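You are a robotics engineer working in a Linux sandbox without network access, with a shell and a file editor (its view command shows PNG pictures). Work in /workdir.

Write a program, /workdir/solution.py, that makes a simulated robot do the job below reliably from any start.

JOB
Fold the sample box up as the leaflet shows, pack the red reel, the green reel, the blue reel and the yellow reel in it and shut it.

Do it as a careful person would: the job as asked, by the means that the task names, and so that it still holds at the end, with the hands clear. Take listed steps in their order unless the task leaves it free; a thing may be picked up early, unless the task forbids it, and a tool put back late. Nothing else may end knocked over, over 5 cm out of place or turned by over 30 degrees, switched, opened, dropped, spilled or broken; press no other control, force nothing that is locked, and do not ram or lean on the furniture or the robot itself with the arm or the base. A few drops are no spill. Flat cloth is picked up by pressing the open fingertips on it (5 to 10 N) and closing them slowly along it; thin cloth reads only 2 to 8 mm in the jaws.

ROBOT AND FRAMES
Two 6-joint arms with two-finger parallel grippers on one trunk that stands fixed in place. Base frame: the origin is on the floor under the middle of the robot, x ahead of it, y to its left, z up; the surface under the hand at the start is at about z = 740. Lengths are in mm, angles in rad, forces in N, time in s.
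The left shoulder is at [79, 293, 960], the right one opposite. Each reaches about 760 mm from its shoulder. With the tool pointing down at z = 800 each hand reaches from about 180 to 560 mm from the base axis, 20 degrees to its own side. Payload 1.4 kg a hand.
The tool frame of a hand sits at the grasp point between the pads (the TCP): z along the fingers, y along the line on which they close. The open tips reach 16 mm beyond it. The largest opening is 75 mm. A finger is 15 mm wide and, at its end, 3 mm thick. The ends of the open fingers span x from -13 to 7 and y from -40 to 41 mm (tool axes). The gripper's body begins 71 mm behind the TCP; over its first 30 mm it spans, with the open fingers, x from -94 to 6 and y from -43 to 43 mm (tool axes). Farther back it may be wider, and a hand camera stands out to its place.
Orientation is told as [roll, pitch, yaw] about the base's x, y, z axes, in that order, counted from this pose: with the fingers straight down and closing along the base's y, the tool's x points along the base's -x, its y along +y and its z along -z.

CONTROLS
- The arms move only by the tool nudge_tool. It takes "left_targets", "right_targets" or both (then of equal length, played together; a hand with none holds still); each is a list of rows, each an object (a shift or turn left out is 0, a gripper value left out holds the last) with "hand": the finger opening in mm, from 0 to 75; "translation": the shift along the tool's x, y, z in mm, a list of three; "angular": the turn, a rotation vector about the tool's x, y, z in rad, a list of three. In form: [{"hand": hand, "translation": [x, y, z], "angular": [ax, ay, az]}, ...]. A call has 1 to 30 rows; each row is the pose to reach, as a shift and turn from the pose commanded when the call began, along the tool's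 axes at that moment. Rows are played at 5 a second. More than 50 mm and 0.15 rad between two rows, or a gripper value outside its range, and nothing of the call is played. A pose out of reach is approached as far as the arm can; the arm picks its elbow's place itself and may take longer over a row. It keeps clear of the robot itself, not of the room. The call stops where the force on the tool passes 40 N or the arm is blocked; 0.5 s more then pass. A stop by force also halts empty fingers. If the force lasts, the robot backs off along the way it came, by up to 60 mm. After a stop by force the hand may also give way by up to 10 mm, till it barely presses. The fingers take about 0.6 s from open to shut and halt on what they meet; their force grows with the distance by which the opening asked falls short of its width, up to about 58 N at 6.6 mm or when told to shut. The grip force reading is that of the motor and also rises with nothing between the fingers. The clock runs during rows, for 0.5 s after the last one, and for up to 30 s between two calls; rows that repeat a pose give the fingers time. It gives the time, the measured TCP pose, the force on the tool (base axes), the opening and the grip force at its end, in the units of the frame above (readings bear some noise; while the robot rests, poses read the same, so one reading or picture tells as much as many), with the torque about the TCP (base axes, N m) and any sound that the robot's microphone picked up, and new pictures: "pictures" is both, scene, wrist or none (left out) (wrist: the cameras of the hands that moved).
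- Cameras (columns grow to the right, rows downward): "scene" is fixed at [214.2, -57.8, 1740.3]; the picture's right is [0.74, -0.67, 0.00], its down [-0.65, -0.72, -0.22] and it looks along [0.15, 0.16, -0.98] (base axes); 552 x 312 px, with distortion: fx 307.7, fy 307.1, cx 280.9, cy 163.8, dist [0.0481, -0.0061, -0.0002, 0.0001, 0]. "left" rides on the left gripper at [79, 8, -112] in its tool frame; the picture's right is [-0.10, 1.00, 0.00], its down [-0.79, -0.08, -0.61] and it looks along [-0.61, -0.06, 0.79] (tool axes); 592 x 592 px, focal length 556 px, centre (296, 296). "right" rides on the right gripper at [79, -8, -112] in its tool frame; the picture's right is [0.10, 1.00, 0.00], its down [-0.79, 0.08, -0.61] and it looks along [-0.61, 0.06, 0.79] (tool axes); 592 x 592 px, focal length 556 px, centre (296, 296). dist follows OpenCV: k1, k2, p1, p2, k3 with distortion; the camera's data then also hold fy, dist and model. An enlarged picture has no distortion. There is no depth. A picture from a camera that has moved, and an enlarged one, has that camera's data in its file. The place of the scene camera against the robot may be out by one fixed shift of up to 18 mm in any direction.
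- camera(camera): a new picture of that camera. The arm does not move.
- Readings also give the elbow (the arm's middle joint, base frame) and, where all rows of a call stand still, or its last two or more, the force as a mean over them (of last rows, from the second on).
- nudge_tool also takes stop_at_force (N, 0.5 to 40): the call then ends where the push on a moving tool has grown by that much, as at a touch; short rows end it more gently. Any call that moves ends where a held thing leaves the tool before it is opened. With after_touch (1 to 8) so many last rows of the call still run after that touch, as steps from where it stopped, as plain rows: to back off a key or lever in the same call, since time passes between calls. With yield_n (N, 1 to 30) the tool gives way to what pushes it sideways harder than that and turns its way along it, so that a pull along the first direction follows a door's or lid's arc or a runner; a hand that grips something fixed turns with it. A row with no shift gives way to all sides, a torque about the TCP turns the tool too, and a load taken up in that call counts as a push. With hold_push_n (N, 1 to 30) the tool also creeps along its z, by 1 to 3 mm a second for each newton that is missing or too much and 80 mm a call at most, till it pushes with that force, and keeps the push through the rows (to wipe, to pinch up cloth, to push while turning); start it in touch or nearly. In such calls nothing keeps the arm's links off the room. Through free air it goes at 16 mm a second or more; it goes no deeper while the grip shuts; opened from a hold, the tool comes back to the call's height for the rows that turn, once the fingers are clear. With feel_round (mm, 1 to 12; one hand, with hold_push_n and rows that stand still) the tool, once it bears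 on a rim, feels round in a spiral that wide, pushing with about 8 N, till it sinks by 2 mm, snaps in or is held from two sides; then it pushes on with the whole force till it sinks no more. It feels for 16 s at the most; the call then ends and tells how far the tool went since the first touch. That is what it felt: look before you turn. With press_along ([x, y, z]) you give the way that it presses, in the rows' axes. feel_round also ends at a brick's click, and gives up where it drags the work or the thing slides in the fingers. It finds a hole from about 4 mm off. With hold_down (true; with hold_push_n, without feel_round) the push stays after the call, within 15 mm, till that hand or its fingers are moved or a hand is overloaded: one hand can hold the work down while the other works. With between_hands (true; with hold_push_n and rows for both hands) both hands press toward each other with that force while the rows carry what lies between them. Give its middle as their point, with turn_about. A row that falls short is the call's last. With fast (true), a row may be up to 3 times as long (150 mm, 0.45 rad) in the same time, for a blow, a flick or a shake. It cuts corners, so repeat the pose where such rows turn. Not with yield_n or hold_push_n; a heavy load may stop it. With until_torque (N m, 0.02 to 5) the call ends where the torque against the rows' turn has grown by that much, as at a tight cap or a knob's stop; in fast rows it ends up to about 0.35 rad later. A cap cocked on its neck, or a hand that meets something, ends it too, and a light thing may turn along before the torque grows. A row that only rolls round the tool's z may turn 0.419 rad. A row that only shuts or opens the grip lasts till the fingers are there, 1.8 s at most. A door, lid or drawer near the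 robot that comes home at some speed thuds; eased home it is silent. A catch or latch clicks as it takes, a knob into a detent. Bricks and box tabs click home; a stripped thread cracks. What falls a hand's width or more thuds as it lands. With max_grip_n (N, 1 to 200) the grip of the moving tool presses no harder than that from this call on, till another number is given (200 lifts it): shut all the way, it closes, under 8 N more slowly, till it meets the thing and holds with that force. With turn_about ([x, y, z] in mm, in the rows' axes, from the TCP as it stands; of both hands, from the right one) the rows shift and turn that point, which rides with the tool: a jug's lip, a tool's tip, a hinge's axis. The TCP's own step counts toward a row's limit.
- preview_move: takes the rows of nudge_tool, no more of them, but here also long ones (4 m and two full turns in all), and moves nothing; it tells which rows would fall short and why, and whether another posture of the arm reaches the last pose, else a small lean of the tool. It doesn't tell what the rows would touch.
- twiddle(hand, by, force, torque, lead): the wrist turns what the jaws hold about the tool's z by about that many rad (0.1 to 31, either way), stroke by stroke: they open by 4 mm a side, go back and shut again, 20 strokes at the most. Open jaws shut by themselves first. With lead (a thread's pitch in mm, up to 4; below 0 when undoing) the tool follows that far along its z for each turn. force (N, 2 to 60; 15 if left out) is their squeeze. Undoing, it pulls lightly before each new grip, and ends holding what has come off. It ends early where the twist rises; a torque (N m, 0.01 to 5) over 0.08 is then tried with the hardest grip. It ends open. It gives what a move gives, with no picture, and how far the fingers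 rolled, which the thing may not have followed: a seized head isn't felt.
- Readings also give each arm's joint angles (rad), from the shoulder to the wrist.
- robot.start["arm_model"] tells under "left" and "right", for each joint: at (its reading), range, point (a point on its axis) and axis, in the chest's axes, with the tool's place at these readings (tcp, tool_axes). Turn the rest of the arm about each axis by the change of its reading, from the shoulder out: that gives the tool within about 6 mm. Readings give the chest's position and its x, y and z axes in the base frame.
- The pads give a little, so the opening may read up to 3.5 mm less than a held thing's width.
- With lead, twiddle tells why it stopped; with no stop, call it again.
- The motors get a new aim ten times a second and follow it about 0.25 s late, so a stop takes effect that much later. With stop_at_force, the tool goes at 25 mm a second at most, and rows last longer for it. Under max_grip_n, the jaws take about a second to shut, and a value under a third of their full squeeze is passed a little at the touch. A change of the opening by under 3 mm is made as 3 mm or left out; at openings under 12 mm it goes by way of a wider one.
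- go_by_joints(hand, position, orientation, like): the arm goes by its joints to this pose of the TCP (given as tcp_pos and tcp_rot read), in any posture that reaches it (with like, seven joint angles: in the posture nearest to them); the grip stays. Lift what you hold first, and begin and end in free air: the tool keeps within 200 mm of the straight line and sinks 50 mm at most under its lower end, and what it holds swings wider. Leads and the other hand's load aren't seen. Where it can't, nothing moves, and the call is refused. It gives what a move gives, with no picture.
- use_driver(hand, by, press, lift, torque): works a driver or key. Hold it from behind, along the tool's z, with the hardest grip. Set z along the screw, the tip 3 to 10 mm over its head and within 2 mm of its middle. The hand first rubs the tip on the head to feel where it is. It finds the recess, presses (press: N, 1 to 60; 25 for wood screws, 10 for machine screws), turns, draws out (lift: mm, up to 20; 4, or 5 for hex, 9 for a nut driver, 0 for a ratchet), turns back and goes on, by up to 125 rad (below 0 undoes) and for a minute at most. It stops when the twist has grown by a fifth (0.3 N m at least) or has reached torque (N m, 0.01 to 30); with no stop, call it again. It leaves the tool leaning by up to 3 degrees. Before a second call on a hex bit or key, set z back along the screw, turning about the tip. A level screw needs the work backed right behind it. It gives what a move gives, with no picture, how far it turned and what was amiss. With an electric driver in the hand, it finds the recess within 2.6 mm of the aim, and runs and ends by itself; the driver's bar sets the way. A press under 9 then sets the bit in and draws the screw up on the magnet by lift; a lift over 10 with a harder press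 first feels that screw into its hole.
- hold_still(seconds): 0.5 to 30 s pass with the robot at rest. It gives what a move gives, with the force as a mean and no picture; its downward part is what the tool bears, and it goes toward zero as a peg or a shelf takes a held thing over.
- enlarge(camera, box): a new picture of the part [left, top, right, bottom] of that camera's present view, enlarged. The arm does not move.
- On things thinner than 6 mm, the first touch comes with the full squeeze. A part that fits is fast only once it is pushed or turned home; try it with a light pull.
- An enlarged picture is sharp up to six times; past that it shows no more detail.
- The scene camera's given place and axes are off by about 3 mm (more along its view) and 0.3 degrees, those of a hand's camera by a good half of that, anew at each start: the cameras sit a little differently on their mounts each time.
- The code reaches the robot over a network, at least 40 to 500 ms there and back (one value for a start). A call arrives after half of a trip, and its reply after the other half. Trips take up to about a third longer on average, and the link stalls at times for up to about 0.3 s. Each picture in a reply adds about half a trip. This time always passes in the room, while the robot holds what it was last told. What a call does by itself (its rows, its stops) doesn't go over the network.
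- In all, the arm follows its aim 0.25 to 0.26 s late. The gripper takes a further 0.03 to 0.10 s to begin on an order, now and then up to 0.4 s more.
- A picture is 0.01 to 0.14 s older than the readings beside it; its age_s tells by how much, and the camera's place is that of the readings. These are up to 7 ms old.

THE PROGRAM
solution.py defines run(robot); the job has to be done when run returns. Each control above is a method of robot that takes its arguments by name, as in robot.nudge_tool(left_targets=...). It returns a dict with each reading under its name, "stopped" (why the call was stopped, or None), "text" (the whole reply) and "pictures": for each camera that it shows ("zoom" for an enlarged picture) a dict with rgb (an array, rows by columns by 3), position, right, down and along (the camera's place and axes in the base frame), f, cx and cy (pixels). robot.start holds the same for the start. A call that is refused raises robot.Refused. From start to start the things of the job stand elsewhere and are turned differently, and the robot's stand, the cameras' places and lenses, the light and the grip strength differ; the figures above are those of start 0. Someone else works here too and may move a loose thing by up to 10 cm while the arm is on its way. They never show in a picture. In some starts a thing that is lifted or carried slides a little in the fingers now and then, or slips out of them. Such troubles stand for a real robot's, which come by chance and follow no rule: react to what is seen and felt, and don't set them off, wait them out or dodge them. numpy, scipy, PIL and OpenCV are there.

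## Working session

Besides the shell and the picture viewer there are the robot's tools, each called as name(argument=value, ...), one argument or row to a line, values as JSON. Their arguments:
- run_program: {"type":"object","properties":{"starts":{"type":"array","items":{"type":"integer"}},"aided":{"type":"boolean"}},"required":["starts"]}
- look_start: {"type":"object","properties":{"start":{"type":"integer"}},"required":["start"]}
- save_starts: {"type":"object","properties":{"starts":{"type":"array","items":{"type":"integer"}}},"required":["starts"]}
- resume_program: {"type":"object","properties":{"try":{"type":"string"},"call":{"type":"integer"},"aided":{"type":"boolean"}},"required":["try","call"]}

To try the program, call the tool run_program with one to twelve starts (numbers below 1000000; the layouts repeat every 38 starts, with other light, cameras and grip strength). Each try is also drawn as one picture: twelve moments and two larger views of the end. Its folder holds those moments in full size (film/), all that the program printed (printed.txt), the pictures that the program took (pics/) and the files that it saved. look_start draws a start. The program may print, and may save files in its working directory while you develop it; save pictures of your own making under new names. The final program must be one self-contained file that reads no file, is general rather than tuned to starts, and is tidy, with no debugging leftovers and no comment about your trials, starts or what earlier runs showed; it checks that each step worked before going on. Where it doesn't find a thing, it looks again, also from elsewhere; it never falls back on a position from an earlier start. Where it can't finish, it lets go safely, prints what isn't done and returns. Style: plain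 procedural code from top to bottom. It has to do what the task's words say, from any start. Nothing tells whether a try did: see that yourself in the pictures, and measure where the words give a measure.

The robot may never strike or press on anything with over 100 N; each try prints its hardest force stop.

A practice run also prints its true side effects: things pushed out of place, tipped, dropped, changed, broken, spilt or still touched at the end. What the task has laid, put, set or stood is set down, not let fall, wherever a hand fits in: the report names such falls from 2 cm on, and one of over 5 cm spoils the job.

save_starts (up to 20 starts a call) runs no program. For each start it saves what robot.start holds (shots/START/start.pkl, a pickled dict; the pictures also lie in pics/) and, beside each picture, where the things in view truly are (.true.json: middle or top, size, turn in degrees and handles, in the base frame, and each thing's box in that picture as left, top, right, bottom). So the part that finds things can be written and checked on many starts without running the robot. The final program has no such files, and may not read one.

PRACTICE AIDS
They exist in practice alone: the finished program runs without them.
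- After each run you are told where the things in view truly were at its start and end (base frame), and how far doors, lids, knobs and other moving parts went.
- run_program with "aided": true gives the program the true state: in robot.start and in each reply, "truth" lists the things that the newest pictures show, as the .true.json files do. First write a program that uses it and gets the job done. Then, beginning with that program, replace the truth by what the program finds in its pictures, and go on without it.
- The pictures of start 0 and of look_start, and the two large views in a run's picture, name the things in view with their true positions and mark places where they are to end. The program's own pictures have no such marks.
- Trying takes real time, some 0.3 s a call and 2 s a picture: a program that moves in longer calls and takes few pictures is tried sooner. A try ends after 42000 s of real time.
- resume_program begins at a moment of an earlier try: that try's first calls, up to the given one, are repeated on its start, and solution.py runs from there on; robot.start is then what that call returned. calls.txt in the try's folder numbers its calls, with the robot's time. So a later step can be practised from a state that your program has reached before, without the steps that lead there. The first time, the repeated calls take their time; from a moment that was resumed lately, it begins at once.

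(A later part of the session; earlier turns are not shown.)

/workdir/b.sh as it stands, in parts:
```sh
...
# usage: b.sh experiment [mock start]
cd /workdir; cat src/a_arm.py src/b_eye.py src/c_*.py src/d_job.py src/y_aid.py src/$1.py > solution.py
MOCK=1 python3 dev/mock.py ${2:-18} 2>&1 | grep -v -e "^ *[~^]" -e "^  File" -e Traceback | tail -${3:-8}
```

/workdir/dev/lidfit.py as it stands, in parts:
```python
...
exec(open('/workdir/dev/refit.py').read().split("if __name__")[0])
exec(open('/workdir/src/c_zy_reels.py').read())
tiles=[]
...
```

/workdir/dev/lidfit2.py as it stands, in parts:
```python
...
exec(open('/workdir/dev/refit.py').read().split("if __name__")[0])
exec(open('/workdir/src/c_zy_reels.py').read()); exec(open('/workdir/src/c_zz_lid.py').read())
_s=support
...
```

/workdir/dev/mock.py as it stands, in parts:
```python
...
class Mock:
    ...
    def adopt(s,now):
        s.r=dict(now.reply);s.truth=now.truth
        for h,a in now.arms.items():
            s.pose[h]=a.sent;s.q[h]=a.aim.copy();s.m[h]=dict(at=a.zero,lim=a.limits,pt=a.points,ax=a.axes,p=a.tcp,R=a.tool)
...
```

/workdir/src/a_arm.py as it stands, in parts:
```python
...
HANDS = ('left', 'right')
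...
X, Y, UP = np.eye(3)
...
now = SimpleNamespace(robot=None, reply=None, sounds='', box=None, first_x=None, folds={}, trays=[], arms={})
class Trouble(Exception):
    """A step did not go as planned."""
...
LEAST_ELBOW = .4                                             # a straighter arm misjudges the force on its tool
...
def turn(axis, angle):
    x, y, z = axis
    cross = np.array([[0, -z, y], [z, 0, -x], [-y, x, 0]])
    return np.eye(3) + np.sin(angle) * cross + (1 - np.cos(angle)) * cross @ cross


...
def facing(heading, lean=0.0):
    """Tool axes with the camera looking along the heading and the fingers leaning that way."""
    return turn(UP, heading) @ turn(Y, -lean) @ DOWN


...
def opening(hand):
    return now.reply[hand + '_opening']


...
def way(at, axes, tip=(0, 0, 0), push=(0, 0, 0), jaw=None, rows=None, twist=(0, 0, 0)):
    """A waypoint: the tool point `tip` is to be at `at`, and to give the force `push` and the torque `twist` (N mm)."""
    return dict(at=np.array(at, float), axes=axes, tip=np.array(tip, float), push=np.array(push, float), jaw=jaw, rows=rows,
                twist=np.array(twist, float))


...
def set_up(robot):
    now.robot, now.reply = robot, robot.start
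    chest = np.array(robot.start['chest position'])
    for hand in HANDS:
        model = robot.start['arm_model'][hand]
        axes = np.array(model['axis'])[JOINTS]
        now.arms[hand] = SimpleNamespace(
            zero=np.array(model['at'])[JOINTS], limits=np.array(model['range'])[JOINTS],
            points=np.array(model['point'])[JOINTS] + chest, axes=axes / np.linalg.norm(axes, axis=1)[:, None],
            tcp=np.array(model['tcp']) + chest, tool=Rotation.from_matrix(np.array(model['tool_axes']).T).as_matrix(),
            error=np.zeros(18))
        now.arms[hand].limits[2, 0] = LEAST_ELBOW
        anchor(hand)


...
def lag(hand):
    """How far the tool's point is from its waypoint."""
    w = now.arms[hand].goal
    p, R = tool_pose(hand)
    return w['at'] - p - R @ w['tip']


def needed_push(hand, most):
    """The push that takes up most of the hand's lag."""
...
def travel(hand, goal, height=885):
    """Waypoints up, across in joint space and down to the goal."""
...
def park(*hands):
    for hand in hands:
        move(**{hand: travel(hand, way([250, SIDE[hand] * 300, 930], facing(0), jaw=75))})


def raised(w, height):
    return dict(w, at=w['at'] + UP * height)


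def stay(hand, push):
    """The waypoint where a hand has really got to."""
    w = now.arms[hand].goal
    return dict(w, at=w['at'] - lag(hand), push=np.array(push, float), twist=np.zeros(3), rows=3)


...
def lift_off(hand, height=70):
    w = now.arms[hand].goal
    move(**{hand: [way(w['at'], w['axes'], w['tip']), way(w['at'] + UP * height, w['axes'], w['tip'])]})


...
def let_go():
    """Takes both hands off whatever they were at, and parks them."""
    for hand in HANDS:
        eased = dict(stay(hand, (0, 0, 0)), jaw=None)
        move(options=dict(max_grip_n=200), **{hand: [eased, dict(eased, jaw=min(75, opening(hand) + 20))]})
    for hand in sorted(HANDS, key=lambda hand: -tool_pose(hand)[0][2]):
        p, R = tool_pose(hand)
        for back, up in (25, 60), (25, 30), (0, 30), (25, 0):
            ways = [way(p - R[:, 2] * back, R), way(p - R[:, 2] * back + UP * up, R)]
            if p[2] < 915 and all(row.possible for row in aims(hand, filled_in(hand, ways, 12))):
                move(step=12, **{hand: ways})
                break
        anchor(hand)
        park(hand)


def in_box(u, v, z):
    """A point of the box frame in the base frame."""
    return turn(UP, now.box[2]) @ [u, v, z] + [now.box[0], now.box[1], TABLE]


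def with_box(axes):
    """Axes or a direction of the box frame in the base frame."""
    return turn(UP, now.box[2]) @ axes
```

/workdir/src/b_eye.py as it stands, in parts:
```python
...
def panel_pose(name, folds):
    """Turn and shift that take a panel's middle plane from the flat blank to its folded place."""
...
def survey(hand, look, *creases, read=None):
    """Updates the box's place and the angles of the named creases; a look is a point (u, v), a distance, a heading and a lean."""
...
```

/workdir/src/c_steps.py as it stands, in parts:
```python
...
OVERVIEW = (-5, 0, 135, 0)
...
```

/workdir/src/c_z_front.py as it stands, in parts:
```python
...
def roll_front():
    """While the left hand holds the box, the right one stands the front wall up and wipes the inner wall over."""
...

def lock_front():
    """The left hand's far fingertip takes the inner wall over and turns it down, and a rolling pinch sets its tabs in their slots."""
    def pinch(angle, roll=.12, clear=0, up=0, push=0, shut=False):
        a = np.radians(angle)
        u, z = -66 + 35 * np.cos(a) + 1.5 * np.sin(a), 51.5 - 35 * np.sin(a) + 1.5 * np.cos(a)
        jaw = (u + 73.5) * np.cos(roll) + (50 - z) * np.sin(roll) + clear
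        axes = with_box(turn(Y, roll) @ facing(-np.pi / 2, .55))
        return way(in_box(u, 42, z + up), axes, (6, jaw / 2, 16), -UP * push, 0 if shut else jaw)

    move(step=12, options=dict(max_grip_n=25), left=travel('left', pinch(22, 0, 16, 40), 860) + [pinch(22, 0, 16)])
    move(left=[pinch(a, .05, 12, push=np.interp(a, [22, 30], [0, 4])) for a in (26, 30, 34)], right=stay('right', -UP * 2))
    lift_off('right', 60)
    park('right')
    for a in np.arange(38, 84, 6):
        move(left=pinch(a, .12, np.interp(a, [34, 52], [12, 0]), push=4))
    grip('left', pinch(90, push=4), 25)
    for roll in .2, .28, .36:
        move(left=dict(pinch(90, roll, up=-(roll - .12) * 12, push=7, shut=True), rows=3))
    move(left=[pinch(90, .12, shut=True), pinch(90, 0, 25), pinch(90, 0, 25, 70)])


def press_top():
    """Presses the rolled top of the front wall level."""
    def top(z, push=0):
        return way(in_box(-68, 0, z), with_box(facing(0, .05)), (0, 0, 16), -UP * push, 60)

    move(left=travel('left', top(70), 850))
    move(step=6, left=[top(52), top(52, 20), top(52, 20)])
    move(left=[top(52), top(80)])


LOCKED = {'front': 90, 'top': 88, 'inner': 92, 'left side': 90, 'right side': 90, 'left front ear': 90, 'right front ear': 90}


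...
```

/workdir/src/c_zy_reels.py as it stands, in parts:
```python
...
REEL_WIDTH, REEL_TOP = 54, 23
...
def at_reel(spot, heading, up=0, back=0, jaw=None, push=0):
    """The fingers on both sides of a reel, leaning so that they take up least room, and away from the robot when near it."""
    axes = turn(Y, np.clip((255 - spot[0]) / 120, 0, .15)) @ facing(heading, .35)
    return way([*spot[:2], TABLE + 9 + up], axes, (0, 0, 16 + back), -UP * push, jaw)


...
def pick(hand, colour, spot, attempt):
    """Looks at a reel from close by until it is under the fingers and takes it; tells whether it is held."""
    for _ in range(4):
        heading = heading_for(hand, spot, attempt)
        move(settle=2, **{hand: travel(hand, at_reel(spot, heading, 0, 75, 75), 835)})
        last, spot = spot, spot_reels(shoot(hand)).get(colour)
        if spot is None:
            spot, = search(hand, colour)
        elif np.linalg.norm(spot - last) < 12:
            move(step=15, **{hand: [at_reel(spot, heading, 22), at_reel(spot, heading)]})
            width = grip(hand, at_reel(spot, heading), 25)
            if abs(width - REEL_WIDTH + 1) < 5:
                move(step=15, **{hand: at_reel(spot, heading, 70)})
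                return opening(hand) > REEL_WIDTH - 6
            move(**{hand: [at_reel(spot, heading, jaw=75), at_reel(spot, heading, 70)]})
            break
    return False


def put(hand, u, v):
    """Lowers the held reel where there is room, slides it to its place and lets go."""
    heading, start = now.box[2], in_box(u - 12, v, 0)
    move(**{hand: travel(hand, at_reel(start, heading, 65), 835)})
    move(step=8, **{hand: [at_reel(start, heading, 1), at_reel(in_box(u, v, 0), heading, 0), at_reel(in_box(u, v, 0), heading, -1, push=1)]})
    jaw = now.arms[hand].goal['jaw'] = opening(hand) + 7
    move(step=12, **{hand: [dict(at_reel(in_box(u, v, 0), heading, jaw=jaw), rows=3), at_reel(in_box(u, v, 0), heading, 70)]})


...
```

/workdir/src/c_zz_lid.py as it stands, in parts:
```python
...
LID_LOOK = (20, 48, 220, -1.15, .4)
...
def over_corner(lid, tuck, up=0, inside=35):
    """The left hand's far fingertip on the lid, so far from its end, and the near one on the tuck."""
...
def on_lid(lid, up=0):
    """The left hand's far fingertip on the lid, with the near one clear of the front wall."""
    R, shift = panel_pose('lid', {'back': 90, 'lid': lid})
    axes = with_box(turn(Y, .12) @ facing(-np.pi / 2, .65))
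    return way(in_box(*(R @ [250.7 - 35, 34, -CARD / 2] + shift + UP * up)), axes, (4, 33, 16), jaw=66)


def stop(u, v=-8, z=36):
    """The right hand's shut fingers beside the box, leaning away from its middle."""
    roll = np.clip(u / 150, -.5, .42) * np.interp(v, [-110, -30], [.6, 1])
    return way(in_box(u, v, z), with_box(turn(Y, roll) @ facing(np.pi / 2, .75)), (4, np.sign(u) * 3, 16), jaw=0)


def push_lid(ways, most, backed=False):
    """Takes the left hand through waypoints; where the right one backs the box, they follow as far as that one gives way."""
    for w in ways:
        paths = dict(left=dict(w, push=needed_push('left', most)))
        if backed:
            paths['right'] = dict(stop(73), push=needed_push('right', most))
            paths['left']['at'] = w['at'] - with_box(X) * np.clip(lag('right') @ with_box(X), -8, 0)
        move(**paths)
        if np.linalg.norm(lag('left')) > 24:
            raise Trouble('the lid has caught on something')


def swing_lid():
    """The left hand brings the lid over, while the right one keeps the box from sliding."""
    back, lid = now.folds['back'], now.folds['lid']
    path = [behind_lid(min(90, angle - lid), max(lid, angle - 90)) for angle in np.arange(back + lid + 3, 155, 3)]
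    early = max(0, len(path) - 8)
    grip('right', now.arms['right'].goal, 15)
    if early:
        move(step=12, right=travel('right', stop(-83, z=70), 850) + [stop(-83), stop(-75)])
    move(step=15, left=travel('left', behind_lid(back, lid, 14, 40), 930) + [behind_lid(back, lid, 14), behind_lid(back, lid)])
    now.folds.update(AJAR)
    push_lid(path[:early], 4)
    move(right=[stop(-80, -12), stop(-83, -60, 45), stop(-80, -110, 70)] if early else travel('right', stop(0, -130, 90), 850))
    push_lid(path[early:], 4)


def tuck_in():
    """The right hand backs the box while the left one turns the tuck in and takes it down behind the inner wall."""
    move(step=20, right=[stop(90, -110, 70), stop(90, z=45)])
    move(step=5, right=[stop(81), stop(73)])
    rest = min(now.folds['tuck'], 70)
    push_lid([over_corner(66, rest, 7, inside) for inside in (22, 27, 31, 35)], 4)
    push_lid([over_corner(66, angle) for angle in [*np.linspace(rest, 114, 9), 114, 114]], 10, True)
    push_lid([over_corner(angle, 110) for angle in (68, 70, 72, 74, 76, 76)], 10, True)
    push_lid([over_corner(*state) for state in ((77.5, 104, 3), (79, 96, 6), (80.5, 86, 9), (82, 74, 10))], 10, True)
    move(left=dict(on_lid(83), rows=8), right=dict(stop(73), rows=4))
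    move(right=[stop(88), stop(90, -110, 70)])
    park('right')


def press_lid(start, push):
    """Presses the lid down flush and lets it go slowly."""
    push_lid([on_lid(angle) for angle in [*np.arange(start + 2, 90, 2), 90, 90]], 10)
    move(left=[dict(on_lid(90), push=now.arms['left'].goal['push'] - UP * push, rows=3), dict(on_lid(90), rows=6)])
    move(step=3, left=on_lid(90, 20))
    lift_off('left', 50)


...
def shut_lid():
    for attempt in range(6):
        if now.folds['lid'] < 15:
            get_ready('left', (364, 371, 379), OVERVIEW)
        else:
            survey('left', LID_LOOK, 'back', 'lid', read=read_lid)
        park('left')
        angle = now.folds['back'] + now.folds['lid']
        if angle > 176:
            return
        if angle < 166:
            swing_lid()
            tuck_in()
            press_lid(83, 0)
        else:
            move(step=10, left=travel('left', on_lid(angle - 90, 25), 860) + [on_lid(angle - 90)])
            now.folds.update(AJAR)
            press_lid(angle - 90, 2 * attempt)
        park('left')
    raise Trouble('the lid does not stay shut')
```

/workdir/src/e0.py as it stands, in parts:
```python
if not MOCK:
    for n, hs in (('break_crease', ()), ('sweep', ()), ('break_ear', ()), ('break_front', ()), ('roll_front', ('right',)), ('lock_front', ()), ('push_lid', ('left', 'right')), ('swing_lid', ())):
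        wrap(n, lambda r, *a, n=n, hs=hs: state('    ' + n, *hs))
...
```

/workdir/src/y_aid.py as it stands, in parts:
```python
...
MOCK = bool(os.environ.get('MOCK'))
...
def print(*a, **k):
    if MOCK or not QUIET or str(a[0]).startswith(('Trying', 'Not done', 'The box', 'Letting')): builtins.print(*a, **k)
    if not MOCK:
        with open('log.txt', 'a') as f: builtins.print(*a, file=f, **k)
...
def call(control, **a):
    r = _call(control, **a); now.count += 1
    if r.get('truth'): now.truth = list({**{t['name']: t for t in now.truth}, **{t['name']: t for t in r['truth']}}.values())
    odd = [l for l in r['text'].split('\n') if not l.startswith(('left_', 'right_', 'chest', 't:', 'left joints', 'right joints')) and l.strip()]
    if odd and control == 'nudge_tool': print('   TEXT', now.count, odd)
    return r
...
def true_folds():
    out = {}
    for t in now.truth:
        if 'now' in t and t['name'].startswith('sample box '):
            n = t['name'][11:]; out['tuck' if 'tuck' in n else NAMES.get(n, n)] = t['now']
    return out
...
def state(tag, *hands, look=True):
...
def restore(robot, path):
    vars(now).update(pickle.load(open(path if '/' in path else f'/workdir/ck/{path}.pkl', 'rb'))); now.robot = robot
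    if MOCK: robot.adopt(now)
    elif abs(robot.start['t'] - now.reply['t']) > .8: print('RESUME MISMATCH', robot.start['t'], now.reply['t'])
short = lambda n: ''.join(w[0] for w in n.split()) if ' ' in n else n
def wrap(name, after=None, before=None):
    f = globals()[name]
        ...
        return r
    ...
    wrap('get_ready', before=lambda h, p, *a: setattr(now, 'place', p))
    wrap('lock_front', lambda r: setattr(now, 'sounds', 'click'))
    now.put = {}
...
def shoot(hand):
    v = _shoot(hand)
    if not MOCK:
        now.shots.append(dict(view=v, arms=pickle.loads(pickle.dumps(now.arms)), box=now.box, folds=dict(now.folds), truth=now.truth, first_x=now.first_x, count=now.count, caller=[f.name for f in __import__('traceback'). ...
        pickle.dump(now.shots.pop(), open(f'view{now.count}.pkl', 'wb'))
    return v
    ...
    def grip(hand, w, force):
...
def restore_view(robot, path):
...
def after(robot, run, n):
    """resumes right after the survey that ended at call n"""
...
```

resume_program(
  try="113_start1",
  call=370,
  aided=true,
)

```text
start 1: the program ran to its end; ended at 1081 s after 13 calls; force stops 0; side effects: none; picture: runs/115_start1/film.png
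truly, at the start (base frame, mm): sample box middle [423.0, -22.0, 741.0], turned -118.0 degrees; reel middle [389.0, 422.0, 754.0], turned -166.0 degrees; sample box inside top [425.0, -23.0, 743.0], turned -118.0 degrees; reel middle [411.0, 335.0, 754.0], turned -166.0 degrees; reel middle [455.0, -314.0, 754.0], turned 67.0 degrees; reel middle [372.0, -279.0, 754.0], turned 67.0 degrees; sample box right side middle [374.0, -116.0, 741.0], turned to -0.0 degrees (shut 90.0, open 0.0); sample box left front ear middle [386.0, 116.0, 741.0], turned to -0.0 degrees (shut 90.0, open 0.0); sample box right back ear middle [459.0, -160.0, 741.0], turned to 0.0 degrees (shut 90.0, open 0.0); sample box right front ear middle [288.0, -71.0, 741.0], turned to -0.0 degrees (shut 90.0, open 0.0); second sample tray middle [414.0, -297.0, 746.0], turned 67.0 degrees; sample box inner wall middle [290.0, 47.0, 741.0], turned to 0.0 degrees (shut 90.0, open 0.0); sample box wall top middle [314.0, 35.0, 741.0], turned to -0.0 degrees (shut 90.0, open 0.0); sample box front wall middle [338.0, 22.0, 741.0], turned to -0.0 degrees (shut 90.0, open 0.0); sample box left side middle [472.0, 71.0, 741.0], turned to -0.0 degrees (shut 90.0, open 0.0); sample box back wall middle [508.0, -67.0, 741.0], turned to -0.0 degrees (shut 90.0, open 0.0)
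truly, at the end (base frame, mm): sample box middle [387.0, -5.0, 742.0], turned -90.0 degrees; reel middle [389.0, 422.0, 754.0], turned -166.0 degrees; sample box inside top [389.0, -5.0, 743.0], turned -90.0 degrees; reel middle [411.0, 335.0, 754.0], turned -166.0 degrees; reel middle [455.0, -314.0, 754.0], turned 67.0 degrees; reel middle [372.0, -279.0, 754.0], turned 67.0 degrees; sample box wall top middle [319.0, -5.0, 791.0], turned to 70.1 degrees (shut 90.0, open 0.0); sample box inner wall middle [323.0, -5.0, 768.0], turned to 107.7 degrees (shut 90.0, open 0.0); sample box front wall middle [315.0, -5.0, 766.0], turned to 89.7 degrees (shut 90.0, open 0.0); sample box left front ear middle [318.0, 48.0, 766.0], turned to 89.6 degrees (shut 90.0, open 0.0); sample box left side middle [387.0, 77.0, 766.0], turned to 88.4 degrees (shut 90.0, open 0.0); sample box right side middle [387.0, -87.0, 766.0], turned to 88.4 degrees (shut 90.0, open 0.0); sample box left back ear middle [453.0, 51.0, 766.0], turned to 94.5 degrees (shut 90.0, open 0.0); sample box right back ear middle [454.0, -60.0, 766.0], turned to 93.8 degrees (shut 90.0, open 0.0); sample box back wall middle [483.0, -4.0, 742.0], turned to -0.1 degrees (shut 90.0, open 0.0); second sample tray middle [414.0, -297.0, 746.0], turned 67.0 degrees
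truly, parts that move: sample box right side turns from 90 (shut) to 0 (open) degrees: -0 at the start, -0 to 144.7 on the way, 88.4 at the end; sample box left front ear turns from 90 (shut) to 0 (open) degrees: -0 at the start, -27.1 to 172 on the way, 89.6 at the end; sample box right back ear turns from 90 (shut) to 0 (open) degrees: 0 at the start, -23.1 to 172 on the way, 93.8 at the end; sample box right front ear turns from 90 (shut) to 0 (open) degrees: -0 at the start, -23.2 to 172 on the way, 89.6 at the end; sample box inner wall turns from 90 (shut) to 0 (open) degrees: 0 at the start, 0 to 108.1 on the way, 107.7 at the end; sample box wall top turns from 90 (shut) to 0 (open) degrees: -0 at the start, -0 to 98.1 on the way, 70.1 at the end; sample box front wall turns from 90 (shut) to 0 (open) degrees: -0 at the start, -0 to 90.7 on the way, 89.7 at the end; sample box left side turns from 90 (shut) to 0 (open) degrees: -0 at the start, -0 to 146.1 on the way, 88.4 at the end
  see #374 l 394,-2,1 err 6.7,2.7,0.9  2
    #377 l e[1,0,1] F[0,0,2] o59.9 g0 | 387,-5,742 y0 t0 front=90 inner=108 lbe=94 lfe=90 ls=88 rbe=94 rfe=90 rs=88 top=70
    #380 l e[-1,-1,0] F[2,1,21] o59.9 g0 | 387,-5,742 y0 t0 
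    #383 l e[-2,2,0] F[-1,1,-2] o59.9 g0 | 387,-5,742 y0 t0
```

```bash
cd /workdir && ls runs/114_start4/pics/*.png | xargs -n1 basename | tr '\n' ' '; cat mont.py; cat runs/114_start4/log.txt | head -8 | cut -c1-200
```

```text
822_left.png 887_scene.png 888_left.png 889_right.png 891_scene.png 892_left.png 893_right.png 896_scene.png 897_left.png 898_right.png 901_scene.png 902_left.png 903_right.png 906_scene.png 907_left.png 908_right.png 910_scene.png 911_left.png 912_right.png 914_scene.png 915_left.png 916_right.png 918_scene.png 919_left.png 920_right.png 922_scene.png 923_left.png 924_right.png 928_scene.png 929_left.png 930_right.png import sys
from PIL import Image, ImageDraw
# usage: mont.py out cols scale files...
out=sys.argv[1];cols=int(sys.argv[2]);sc=float(sys.argv[3]);fs=sys.argv[4:]
ims=[Image.open(f).convert('RGB') for f in fs]
w=max(i.size[0] for i in ims);h=max(i.size[1] for i in ims)
rows=(len(ims)+cols-1)//cols
W=Image.new('RGB',(w*cols,h*rows))
for k,(i,f) in enumerate(zip(ims,fs)):
    d=ImageDraw.Draw(i);d.rectangle([0,0,110,12],fill=(0,0,0));d.text((2,0),f.split('/')[-1],fill=(255,255,0))
    W.paste(i,((k%cols)*w,(k//cols)*h))
W=W.resize((int(W.size[0]*sc),int(W.size[1]*sc)),Image.LANCZOS);W.save(out)
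   #823 l e[-8,1,-5] F[-8,2,1] o35.8 g2 r e[8,-1,1] F[2,0,-2] o0.3 g0 | 372,6,741 y1 t0 back=85 front=89 inner=92 lbe=90 ls=90 lw=90 lid=75 rbe=89 rs=89 rw=92 top=87 tuck=98
        b/l/t 85.2 74.8 98.0 tip [-55.9  55.5]
   #827 l e[-6,0,-4] F[-7,1,1] o35.8 g2 r e[9,-2,1] F[0,-1,-2] o0.3 g0 | 372,6,741 y1 t0 lfe=90 tuck=100
        b/l/t 85.2 74.5 100.5 tip [-54.2  55.9]
   #832 l e[0,2,-1] F[-3,2,2] o38.9 g2 r e[7,-4,1] F[0,-2,-2] o0.3 g0 | 370,6,742 y0 t0 tuck=110
        b/l/t 85.8 76.3 109.6 tip [-48.6  50.2]
   #837 l e[-1,2,-1] F[-1,2,4] o38.9 g2 r e[4,-3,1] F[7,-3,0] o0.3 g0 | 368,6,741 y0 t0 lid=80 tuck=112
        b/l/t 86.6 79.6 112.4 tip [-47.1  41.6]
```

```bash
cd /workdir/runs/114_start4/pics && python3 /workdir/mont.py /tmp/m.png 3 0.8 893_right.png 903_right.png 920_right.png 892_left.png 902_left.png 919_left.png
```

```text
(no output)
```

View /tmp/m.png

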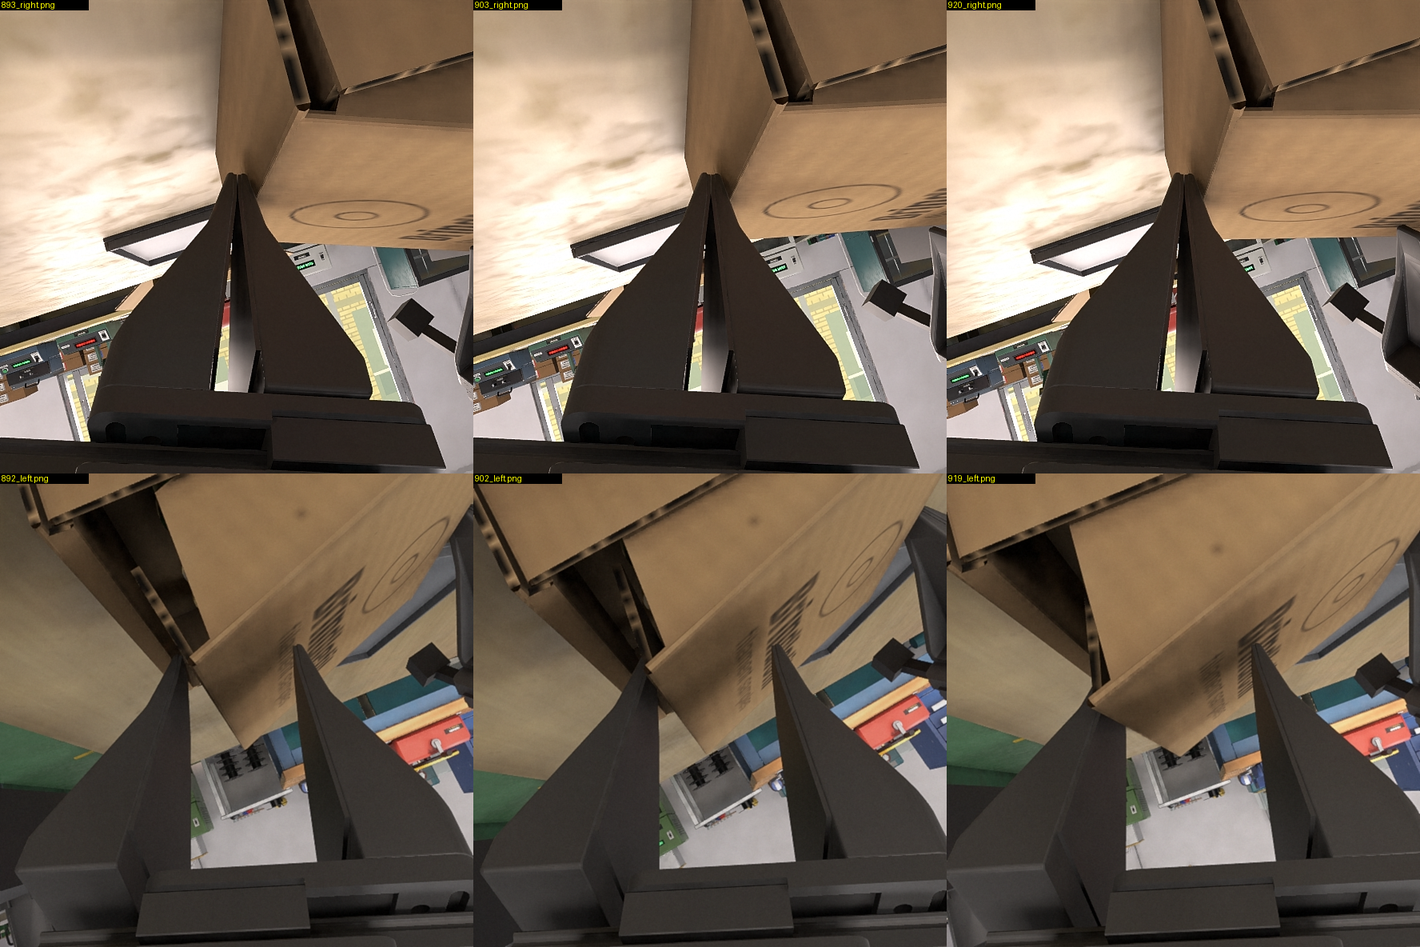

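```bash
cd /workdir && grep -l "f/t/i" runs/*/printed.txt runs/*/log.txt 2>/dev/null | tr '\n' ' '; for r in $(grep -l "f/t/i" runs/*/printed.txt | tail -4); do echo; echo $r; grep "f/t/i\|heard" $r | tail -12 | cut -c1-150; done; grep -h "lock_front" runs/*/log.txt runs/*/printed.txt | cut -c1-160 | sort -u | tail; cat runs/112_start1/log.txt | tail -22 | cut -c1-170
```

```text
runs/069_start7/printed.txt runs/070_start7/printed.txt runs/071_start7/printed.txt runs/072_start7/printed.txt runs/073_start7/printed.txt runs/074_start7/printed.txt runs/075_start7/printed.txt runs/076_start7/printed.txt runs/077_start7/printed.txt 
runs/074_start7/printed.txt
      f/t/i 89.2 72.6 100.4 tab [-59.5   4.5]
      f/t/i 89.5 70.7 104.6 tab [-61.4   4.5]
      f/t/i 89.9 69.9 110.1 tab [-65.3   4.3]
      f/t/i 90.0 69.7 110.3 tab [-65.3   4.3]
      f/t/i 90.0 69.7 110.3 tab [-65.3   4.3]
      f/t/i 90.0 69.7 110.4 tab [-65.4   4.3]
      f/t/i 51.7 42.7 63.6 tab [-56.9  63.6]
      f/t/i 51.5 42.7 63.5 tab [-57.1  63.7]

runs/075_start7/printed.txt
      f/t/i 86.5 74.9 49.7 tab [-27.5  27. ]
      f/t/i 87.0 82.3 47.0 tab [-29.3  22.6]
      f/t/i 87.0 82.5 47.0 tab [-29.3  22.4]
      f/t/i 89.2 87.9 46.1 tab [-31.   17.3]
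      f/t/i 90.5 97.6 57.1 tab [-44.6   5.4]
      f/t/i 90.5 89.7 69.9 tab [-48.3   4.8]
      f/t/i 90.5 70.2 109.8 tab [-65.3   4.2]
      f/t/i 90.5 74.7 105.5 tab [-65.3   3.7]
   TEXT 258 ['heard: click, click']
      f/t/i 90.5 80.3 100.1 tab [-65.3   3.1]
      f/t/i 90.5 81.2 99.3 tab [-65.4   3. ]
      f/t/i 89.5 81.1 98.0 tab [-64.2   3.1]

runs/076_start7/printed.txt
   TEXT 256 ['heard: click, click']
rolled #257 l e[13,-3,2] F[-5,2,9] o14.1 g25 | 388,-21,741 y0 t0 inner=100 lfe=90 top=80 heard: click, click
      f/t/i 90.5 80.2 100.3 tab [-65.4   3.1]
      f/t/i 89.8 86.9 92.3 tab [-64.3   2.4]
      f/t/i 89.4 86.9 92.3 tab [-64.3   2.4]

runs/077_start7/printed.txt
   TEXT 256 ['heard: click, click']
rolled #257 l e[13,-3,2] F[-5,1,9] o14.1 g24 | 388,-21,741 y0 t0 inner=100 lfe=90 top=80 heard: click, click
      f/t/i 90.5 80.2 100.3 tab [-65.4   3.1]
    lock_front #691 | 379,4,742 y-1 t0  
    lock_front #730 | 386,1,742 y-1 t0 inner=91 top=88 
    lock_front #770 | 380,5,742 y-1 t0  
    lock_front #809 | 386,-3,742 y-1 t0  
    lock_front #849 | 380,3,742 y-1 t0 top=89 
    lock_front #888 | 387,2,742 y-1 t0  
    lock_front()
    lock_front(hand)
  File "solution.py", line 1140, in lock_front
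  File "solution.py", line 813, in lock_frontcat: runs/112_start1/log.txt: No such file or directory
```

```bash
cd /workdir && python3 - <<'E'
p='src/c_z_front.py'; s=open(p).read()
a=s.index('def lock_front'); b=s.index('def press_top')
s=s[:a]+'''def pinch(angle, roll=.12, clear=0, up=0, push=0, shut=False):
    """The left hand astride the front wall, with its far fingertip on the inner wall."""
    a = np.radians(angle)
    u, z = -66 + 35 * np.cos(a) + 1.5 * np.sin(a), 51.5 - 35 * np.sin(a) + 1.5 * np.cos(a)
    jaw = (u + 73.5) * np.cos(roll) + (50 - z) * np.sin(roll) + clear
    axes = with_box(turn(Y, roll) @ facing(-np.pi / 2, .55))
    return way(in_box(u, 42, z + up), axes, (6, jaw / 2, 16), -UP * push, 0 if shut else jaw)


def turn_inner_down():
    """The left hand's far fingertip takes the inner wall over from the right hand and turns it down."""
    move(step=12, options=dict(max_grip_n=25), left=travel('left', pinch(22, 0, 16, 40), 860) + [pinch(22, 0, 16)])
    move(left=[pinch(a, .05, 12, push=np.interp(a, [22, 30], [0, 4])) for a in (26, 30, 34)], right=stay('right', -UP * 2))
    lift_off('right', 60)
    park('right')
    for a in np.arange(38, 84, 6):
        move(left=pinch(a, .12, np.interp(a, [34, 52], [12, 0]), push=4))


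def set_tabs():
    """A rolling pinch drives the inner wall down, harder and harder till its tabs click into their slots."""
    for force, push in (25, 7), (35, 13), (45, 19), (55, 25):
        grip('left', pinch(90, push=4), force)
        for roll in .2, .28, .36:
            move(left=dict(pinch(90, roll, up=-(roll - .12) * 12, push=push, shut=True), rows=3))
        if 'click' in now.sounds:
            break
    move(left=[pinch(90, .12, shut=True), pinch(90, 0, 25), pinch(90, 0, 25, 70)])


'''+s[b:]
s=s.replace("""            lock_front()
""","""            turn_inner_down()
            set_tabs()
""")
open(p,'w').write(s)
p='src/y_aid.py'; s=open(p).read()
s=s.replace("wrap('lock_front',","wrap('set_tabs',").replace("('lock_front', ())","('turn_inner_down', ('left',)), ('set_tabs', ())")
open(p,'w').write(s)

p='src/c_zz_lid.py'; s=open(p).read()
a=s.index('def push_lid'); b=s.index('def swing_lid')
s=s[:a]+'''def push_lid(ways, most, backed=False):
    """Takes the left hand through waypoints; where the right one backs the box, they follow as far as that one gives way."""
    for w in ways:
        for _ in range(3):
            paths = dict(left=dict(w, push=needed_push('left', most)))
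            if backed:
                paths['right'] = dict(stop(73), push=needed_push('right', most))
                paths['left']['at'] = w['at'] - with_box(X) * np.clip(lag('right') @ with_box(X), -8, 0)
            move(**paths)
            if np.linalg.norm(lag('left')) < 4:
                break
        if np.linalg.norm(lag('left')) > 24:
            raise Trouble('the lid has caught on something')


'''+s[b:]
s=s.replace("""    push_lid([over_corner(66, angle) for angle in [*np.linspace(rest, 114, 9), 114, 114]], 10, True)
    push_lid([over_corner(angle, 110) for angle in (68, 70, 72, 74, 76, 76)], 10, True)
    push_lid([over_corner(*state) for state in ((77.5, 104, 3), (79, 96, 6), (80.5, 86, 9), (82, 74, 10))], 10, True)
    move(left=dict(on_lid(83), rows=8), right=dict(stop(73), rows=4))
""","""    push_lid([over_corner(66, angle) for angle in np.linspace(rest, 108, 8)], 12, True)
    push_lid([over_corner(angle, 108) for angle in (68, 70, 72, 74, 76, 78)], 12, True)
    release = over_corner(78, 90, 5), over_corner(79, 72, 9), on_lid(80)
    move(left=[dict(w, push=-UP * 5, rows=4) for w in release], right=dict(stop(73), rows=4))
""")
s=s.replace("press_lid(83, 0)","press_lid(80, 0)")
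open(p,'w').write(s)
E
cat > src/e9.py <<'E'
CHEAT = True
def tip(panel='tuck', chain=('back', 'lid', 'tuck'), end=290.2):
    if MOCK: return
    now.truth = []
    for c in 'scene', 'left', 'right':
        call('camera', camera=c); f = true_folds()
        if set(chain) <= set(f): break
    state('  ', 'left', 'right', look=False)
    R, s = panel_pose(panel, f); print('       ', [f.get(k) for k in chain], 'tip', (R @ [end, 0, 0] + s)[[0, 2]].round(1), 'push', now.arms['left'].goal['push'].round(1))
def run(robot):
    global push_lid, move
    if robot.start['t'] > 1500 or MOCK and os.environ.get('LID'):
        after(robot, '113_start4', 757)
        plain = push_lid
        def push_lid(ways, most, backed=False):
            for i, w in enumerate(ways):
                plain([w], most, backed)
                if backed and (i == len(ways) - 1 or i % 3 == 2): tip()
        park('left'); swing_lid(); tuck_in(); tip(); press_lid(80, 0); park('left'); state('end')
        survey('left', LID_LOOK, 'back', 'lid', read=read_lid)
    else:
        after(robot, '113_start1', 311)
        roll_front(); turn_inner_down()
        plain = move
        def move(**k):
            plain(**k); tip('inner', ('front', 'top', 'inner'), -173.9)
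        set_tabs(); print(now.sounds)
E
./b.sh e9 1 20; LID=1 ./b.sh e9 4 40
```

```text
click
mock ok 67 calls
   ARMS 33 10 [[354.0, 44.0, 909.0], [283.0, -13.0, 783.0]] ([(3, -22, -25, 20), (3, -84, 65, -62)], [317.0, 16.0, 907.0])
   ARMS 34 5 [[349.0, 44.0, 906.0], [283.0, -13.0, 783.0]] ([(3, -22, -25, 20), (3, -84, 65, -62)], [312.0, 16.0, 905.0])
   ARMS 35 1 [[344.0, 44.0, 903.0], [283.0, -13.0, 783.0]] ([(3, -22, -25, 20), (3, -84, 65, -62)], [307.0, 16.0, 901.0])
   ARMS 36 -1 [[340.0, 44.0, 899.0], [283.0, -13.0, 783.0]] ([(3, -22, -25, 20), (3, -84, 65, -62)], [302.0, 16.0, 898.0])
   ARMS 37 0 [[335.0, 44.0, 896.0], [283.0, -13.0, 783.0]] ([(3, -22, -25, 20), (3, -84, 65, -62)], [297.0, 16.0, 894.0])
mock ok 84 calls
```

resume_program(
  try="113_start4",
  call=757,
  aided=true,
)

```text
start 4: the program ran to its end; ended at 2242 s after 108 calls; force stops 0; side effects: none; picture: runs/116_start4/film.png
truly, at the start (base frame, mm): sample box middle [379.0, 53.0, 741.0], turned -76.0 degrees; reel middle [453.0, 274.0, 754.0], turned 3.0 degrees; sample box inside top [381.0, 54.0, 743.0], turned -76.0 degrees; reel middle [448.0, 364.0, 754.0], turned 3.0 degrees; reel middle [452.0, -263.0, 754.0], turned -24.0 degrees; reel middle [488.0, -180.0, 754.0], turned -24.0 degrees; sample box right front ear middle [311.0, -73.0, 741.0], turned to -0.0 degrees (shut 90.0, open 0.0); sample box right side middle [405.0, -49.0, 741.0], turned to -0.0 degrees (shut 90.0, open 0.0); sample box left side middle [354.0, 156.0, 741.0], turned to -0.0 degrees (shut 90.0, open 0.0); first sample tray middle [450.0, 319.0, 746.0], turned 3.0 degrees; sample box left back ear middle [446.0, 179.0, 741.0], turned to 0.0 degrees (shut 90.0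, open 0.0); sample box front wall middle [286.0, 30.0, 741.0], turned to -0.0 degrees (shut 90.0, open 0.0); sample box wall top middle [260.0, 23.0, 741.0], turned to -0.0 degrees (shut 90.0, open 0.0); sample box inner wall middle [234.0, 17.0, 741.0], turned to 0.0 degrees (shut 90.0, open 0.0); sample box left front ear middle [259.0, 132.0, 741.0], turned to -0.0 degrees (shut 90.0, open 0.0); sample box left lid wing middle [540.0, 192.0, 741.0], turned to 0.0 degrees (shut 90.0, open 0.0)
truly, at the end (base frame, mm): sample box middle [361.0, 8.0, 741.0], turned -90.0 degrees; sample box inside top [363.0, 8.0, 743.0], turned -90.0 degrees; sample box left lid wing middle [365.0, 85.0, 772.0], turned to 90.4 degrees (shut 90.0, open 0.0); sample box left side middle [361.0, 90.0, 766.0], turned to 90.0 degrees (shut 90.0, open 0.0); sample box lid middle [368.0, 8.0, 790.0], turned to 92.3 degrees (shut 90.0, open 0.0); sample box wall top middle [293.0, 8.0, 790.0], turned to 87.4 degrees (shut 90.0, open 0.0); first sample tray middle [450.0, 319.0, 746.0], turned 3.0 degrees; sample box lid flap middle [301.0, 8.0, 771.0], turned to 87.3 degrees (shut 90.0, open 0.0); sample box inner wall middle [297.0, 8.0, 766.0], turned to 91.8 degrees (shut 90.0, open 0.0); sample box back wall middle [434.0, 9.0, 766.0], turned to 87.3 degrees (shut 90.0, open 0.0); sample box front wall middle [289.0, 8.0, 766.0], turned to 89.4 degrees (shut 90.0, open 0.0); sample box right side middle [362.0, -74.0, 766.0], turned to 89.1 degrees (shut 90.0, open 0.0); second sample tray middle [469.0, -219.0, 746.0], turned -25.0 degrees; sample box right lid wing middle [366.0, -68.0, 772.0], turned to 91.8 degrees (shut 90.0, open 0.0)
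truly, parts that move: sample box right front ear turns from 90 (shut) to 0 (open) degrees: -0 at the start, -0 to -0 on the way, -0 at the end; sample box right side turns from 90 (shut) to 0 (open) degrees: -0 at the start, -0 to 89.1 on the way, 89.1 at the end; sample box left side turns from 90 (shut) to 0 (open) degrees: -0 at the start, -0 to 90 on the way, 90 at the end; sample box left back ear turns from 90 (shut) to 0 (open) degrees: 0 at the start, 0 to 92.3 on the way, 89.4 at the end; sample box front wall turns from 90 (shut) to 0 (open) degrees: -0 at the start, -0 to 89.4 on the way, 89.4 at the end; sample box wall top turns from 90 (shut) to 0 (open) degrees: -0 at the start, -0 to 87.4 on the way, 87.4 at the end; sample box inner wall turns from 90 (shut) to 0 (open) degrees: 0 at the start, 0 to 91.8 on the way, 91.8 at the end; sample box left front ear turns from 90 (shut) to 0 (open) degrees: -0 at the start, -0 to 89.6 on the way, 89.6 at the end
   #815 l e[-3,1,-1] F[2,-1,0] o52.1 g0 r e[-2,0,-1] F[0,0,-2] o0.6 g0 | 359,8,741 y3 t0 back=85 front=89 inner=92 lbe=92 ls=90 lw=90 lid=73 rbe=91 top=87 tuck=64
        [85.2, 73.0, 63.7] tip [-75.6  71.6] push [ 0.8 -0.4 -1.6]
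   #821 l e[-3,1,-2] F[3,0,1] o45.4 g1 r e[3,3,4] F[8,2,0] o0.6 g0 | 365,8,741 y2 t0 lbe=90 rbe=89 tuck=81
        [85.1, 74.2, 80.7] tip [-66.8  61.5] push [ 2.2 -1.6 -2.5]
   #826 l e[-2,1,-1] F[0,1,0] o38.9 g1 r e[4,0,1] F[1,1,0] o0.6 g0 | 367,6,741 y1 t0 tuck=98
        [84.9, 73.3, 97.9] tip [-55.4  59.7] push [ 3.1 -1.7 -1.6]
   #830 l e[-1,0,-2] F[-2,2,3] o38.9 g2 r e[4,-3,1] F[6,1,1] o0.3 g0 | 368,4,741 y1 t0 lid=79 tuck=102
        [85.8, 78.7, 102.4] tip [-53.4  45. ] push [ 4.3 -2.7 -2.8]
   #834 l e[-2,1,-3] F[-2,2,3] o38.9 g2 r e[4,-3,0] F[7,0,1] o0.3 g0 | 368,4,741 y0 t0 lid=84
        [86.5, 83.5, 102.8] tip [-52.7  32.7] push [ 3.8 -1.9 -1.2]
   #838 l e[-12,14,-16] F[-3,0,0] o65.8 g0 r e[0,0,1] F[3,1,1] o75.0 g0 | 361,8,741 y0 t0 back=87 lid=91 rw=92 tuck=88
        [87.3, 91.4, 88.0] tip [-59.6  13. ] push [ 0.  0. -5.]
end #855 | 361,8,741 y0 t0 rs=89
  no lid 863
  see #865 l 372,5,1 err 11.1,-2.8,0.9 back=87(87) lid=91(92) 3
```

resume_program(
  try="113_start1",
  call=311,
  aided=true,
)

```text
start 1: the program ran to its end; ended at 1051 s after 62 calls; force stops 0; side effects: none; picture: runs/117_start1/film.png
truly, at the start (base frame, mm): sample box middle [423.0, -22.0, 741.0], turned -118.0 degrees; reel middle [389.0, 422.0, 754.0], turned -166.0 degrees; sample box inside top [425.0, -23.0, 743.0], turned -118.0 degrees; reel middle [411.0, 335.0, 754.0], turned -166.0 degrees; reel middle [455.0, -314.0, 754.0], turned 67.0 degrees; reel middle [372.0, -279.0, 754.0], turned 67.0 degrees; sample box right side middle [374.0, -116.0, 741.0], turned to -0.0 degrees (shut 90.0, open 0.0); sample box left front ear middle [386.0, 116.0, 741.0], turned to -0.0 degrees (shut 90.0, open 0.0); sample box right back ear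 middle [459.0, -160.0, 741.0], turned to 0.0 degrees (shut 90.0, open 0.0); sample box right front ear middle [288.0, -71.0, 741.0], turned to -0.0 degrees (shut 90.0, open 0.0); second sample tray middle [414.0, -297.0, 746.0], turned 67.0 degrees; sample box inner wall middle [290.0, 47.0, 741.0], turned to 0.0 degrees (shut 90.0, open 0.0); sample box wall top middle [314.0, 35.0, 741.0], turned to -0.0 degrees (shut 90.0, open 0.0); sample box front wall middle [338.0, 22.0, 741.0], turned to -0.0 degrees (shut 90.0, open 0.0); sample box left side middle [472.0, 71.0, 741.0], turned to -0.0 degrees (shut 90.0, open 0.0); sample box back wall middle [508.0, -67.0, 741.0], turned to -0.0 degrees (shut 90.0, open 0.0)
truly, at the end (base frame, mm): sample box middle [388.0, -2.0, 742.0], turned -88.0 degrees; reel middle [389.0, 422.0, 754.0], turned -166.0 degrees; sample box inside top [390.0, -2.0, 743.0], turned -88.0 degrees; reel middle [411.0, 335.0, 754.0], turned -166.0 degrees; reel middle [455.0, -314.0, 754.0], turned 67.0 degrees; reel middle [372.0, -279.0, 754.0], turned 67.0 degrees; sample box wall top middle [320.0, -4.0, 790.0], turned to 81.9 degrees (shut 90.0, open 0.0); sample box left front ear middle [319.0, 48.0, 766.0], turned to 89.6 degrees (shut 90.0, open 0.0); sample box inner wall middle [324.0, -4.0, 767.0], turned to 97.2 degrees (shut 90.0, open 0.0); sample box front wall middle [317.0, -4.0, 766.0], turned to 89.5 degrees (shut 90.0, open 0.0); sample box left side middle [386.0, 79.0, 766.0], turned to 89.5 degrees (shut 90.0, open 0.0); sample box right front ear middle [322.0, -57.0, 766.0], turned to 89.6 degrees (shut 90.0, open 0.0); sample box left back ear middle [453.0, 54.0, 766.0], turned to 94.4 degrees (shut 90.0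, open 0.0); sample box right side middle [391.0, -84.0, 766.0], turned to 89.4 degrees (shut 90.0, open 0.0); sample box right back ear middle [456.0, -55.0, 766.0], turned to 93.7 degrees (shut 90.0, open 0.0); sample box back wall middle [484.0, 0.0, 742.0], turned to -0.0 degrees (shut 90.0, open 0.0)
truly, parts that move: sample box right side turns from 90 (shut) to 0 (open) degrees: -0 at the start, -0 to 144.7 on the way, 89.4 at the end; sample box left front ear turns from 90 (shut) to 0 (open) degrees: -0 at the start, -27.1 to 172 on the way, 89.6 at the end; sample box right back ear turns from 90 (shut) to 0 (open) degrees: 0 at the start, -23.1 to 172 on the way, 93.7 at the end; sample box right front ear turns from 90 (shut) to 0 (open) degrees: -0 at the start, -23.2 to 172 on the way, 89.6 at the end; sample box inner wall turns from 90 (shut) to 0 (open) degrees: 0 at the start, 0 to 109 on the way, 97.2 at the end; sample box wall top turns from 90 (shut) to 0 (open) degrees: -0 at the start, -0 to 97.4 on the way, 81.9 at the end; sample box front wall turns from 90 (shut) to 0 (open) degrees: -0 at the start, -0 to 90.7 on the way, 89.5 at the end; sample box left side turns from 90 (shut) to 0 (open) degrees: -0 at the start, -0 to 146.1 on the way, 89.5 at the end
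   TEXT 357 ['stopped in row 2 (left hand): the held thing left the tool; the commanded pose is now the measured one']
   #365 l e[3,-1,1] F[2,0,5] o10.4 g23 r e[0,-1,-1] F[-3,0,-1] o75.0 g0 | 392,-1,741 y1 t0 front=90 inner=109 lbe=94 lfe=90 ls=90 rbe=94 rfe=90 rs=89 top=71
        [90.5, 71.1, 109.0] tip [-65.3   4.1] push [ 0.  0. -4.]
   #367 l e[8,-2,1] F[-5,1,8] o11.8 g26 r e[0,-1,-1] F[-2,0,0] o75.0 g0 | 396,-2,741 y1 t0 inner=104 top=76
        [90.5, 76.5, 103.9] tip [-65.4   3.5] push [ 0.  0. -7.]
   TEXT 368 ['heard: click, click']
   #369 l e[12,-2,1] F[-5,2,9] o13.7 g27 r e[1,-1,-1] F[-2,0,-1] o75.0 g0 | 399,-3,741 y1 t0 inner=99 top=81
        [90.5, 81.1, 99.4] tip [-65.4   3. ] push [ 0.  0. -7.]
   #371 l e[13,-1,1] F[-6,1,10] o15.7 g29 r e[1,-1,-1] F[-3,0,-1] o75.0 g0 | 401,-3,741 y0 t0 
        [90.5, 81.9, 98.6] tip [-65.4   2.9] push [ 0.  0. -7.]
   #373 l e[0,1,-1] F[1,-1,-2] o34.2 g0 r e[1,-1,-1] F[-2,0,-1] o75.0 g0 | 388,-2,742 y2 t0 inner=97
        [89.5, 81.9, 97.2] tip [-64.2   3. ] push [0. 0. 0.]
heard: click, click
```

```bash
cd /workdir && python3 - <<'E'
p='src/c_zz_lid.py'; s=open(p).read()
s=s.replace("""    release = over_corner(78, 90, 5), over_corner(79, 72, 9), on_lid(80)
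    move(left=[dict(w, push=-UP * 5, rows=4) for w in release], right=dict(stop(73), rows=4))
""","""    push = UP * min(-3, now.arms['left'].goal['push'][2] - 1)
    move(left=[dict(w, push=push, rows=4) for w in (over_corner(78, 90, 5), over_corner(80, 72, 10), on_lid(84))],
         right=dict(stop(73), rows=4))
""")
s=s.replace("press_lid(80, 0)","press_lid(84, 0)")
open(p,'w').write(s)

p='src/a_arm.py'; s=open(p).read()
s=s.replace("""            error=np.zeros(18))
        now.arms[hand].limits""","""            error=np.zeros(18), load_from=None)
        now.arms[hand].limits""")
s=s.replace('''    """Takes both hands off whatever they were at, and parks them."""
    for hand in HANDS:
''','''    """Takes both hands off whatever they were at, and parks them; what they carry goes back to where it came from."""
    for hand in HANDS:
        origin, now.arms[hand].load_from = now.arms[hand].load_from, None
        if origin and opening(hand) > 40:
            move(step=15, **{hand: travel(hand, raised(origin, 70), 835) + [origin]})
''')
open(p,'w').write(s)
p='src/c_zy_reels.py'; s=open(p).read()
s=s.replace("""            if abs(width - REEL_WIDTH + 1) < 5:
""","""            if abs(width - REEL_WIDTH + 1) < 5:
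                now.arms[hand].load_from = at_reel(spot, heading)
""")
s=s.replace("""    jaw = now.arms[hand].goal['jaw'] = opening(hand) + 7
""","""    now.arms[hand].load_from = None
    jaw = now.arms[hand].goal['jaw'] = opening(hand) + 7
""")
open(p,'w').write(s)
p='src/y_aid.py'; s=open(p).read()
s=s.replace("""    if MOCK: robot.adopt(now)
    elif abs""","""    for a in now.arms.values(): a.load_from = None; a.limits[2, 0] = LEAST_ELBOW
    if MOCK: robot.adopt(now)
    elif abs""")
s=s.replace("""    if MOCK: robot.adopt(now)
def trace""","""    for a in now.arms.values(): a.load_from = None; a.limits[2, 0] = LEAST_ELBOW
    now.trays = v.get('trays', [])
    if MOCK: robot.adopt(now)
def trace""")
s=s.replace("first_x=now.first_x, count","first_x=now.first_x, trays=now.trays, count")
s+='''
def tip(panel='tuck', chain=('back', 'lid', 'tuck'), end=290.2):
    if MOCK: return
    now.truth = []
    for c in 'scene', 'left', 'right':
        call('camera', camera=c); f = true_folds()
        if set(chain) <= set(f): break
    state('  ', 'left', 'right', look=False)
    R, s = panel_pose(panel, f); print('       ', [f.get(k) for k in chain], 'tip', (R @ [end, 0, 0] + s)[[0, 2]].round(1), 'push', now.arms['left'].goal['push'].round(1))
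def tabtip(): tip('inner', ('front', 'top', 'inner'), -173.9)
'''
open(p,'w').write(s)
E
cat > src/e9.py <<'E'
def run(robot):
    global move
    restore_view(robot, '/workdir/runs/113_start1/view370.pkl')
    now.folds.update(LOCKED); survey('left', OVERVIEW)
    move(step=12, left=travel('left', pinch(90, 0, 25, 60), 850) + [pinch(90, .12, 16)])
    plain = move
    def move(**k):
        plain(**k); tabtip()
    set_tabs(); print(now.sounds)
E
./b.sh e9 1 20; grep -n "after(\|rows=" src/e0.py; cat src/e0.py
```

```text
click
mock ok 23 calls
if not MOCK:
    for n, hs in (('break_crease', ()), ('sweep', ()), ('break_ear', ()), ('break_front', ()), ('roll_front', ('right',)), ('lock_front', ()), ('push_lid', ('left', 'right')), ('swing_lid', ())):
        wrap(n, lambda r, *a, n=n, hs=hs: state('    ' + n, *hs))
CHEAT = True
QUIET = True
```

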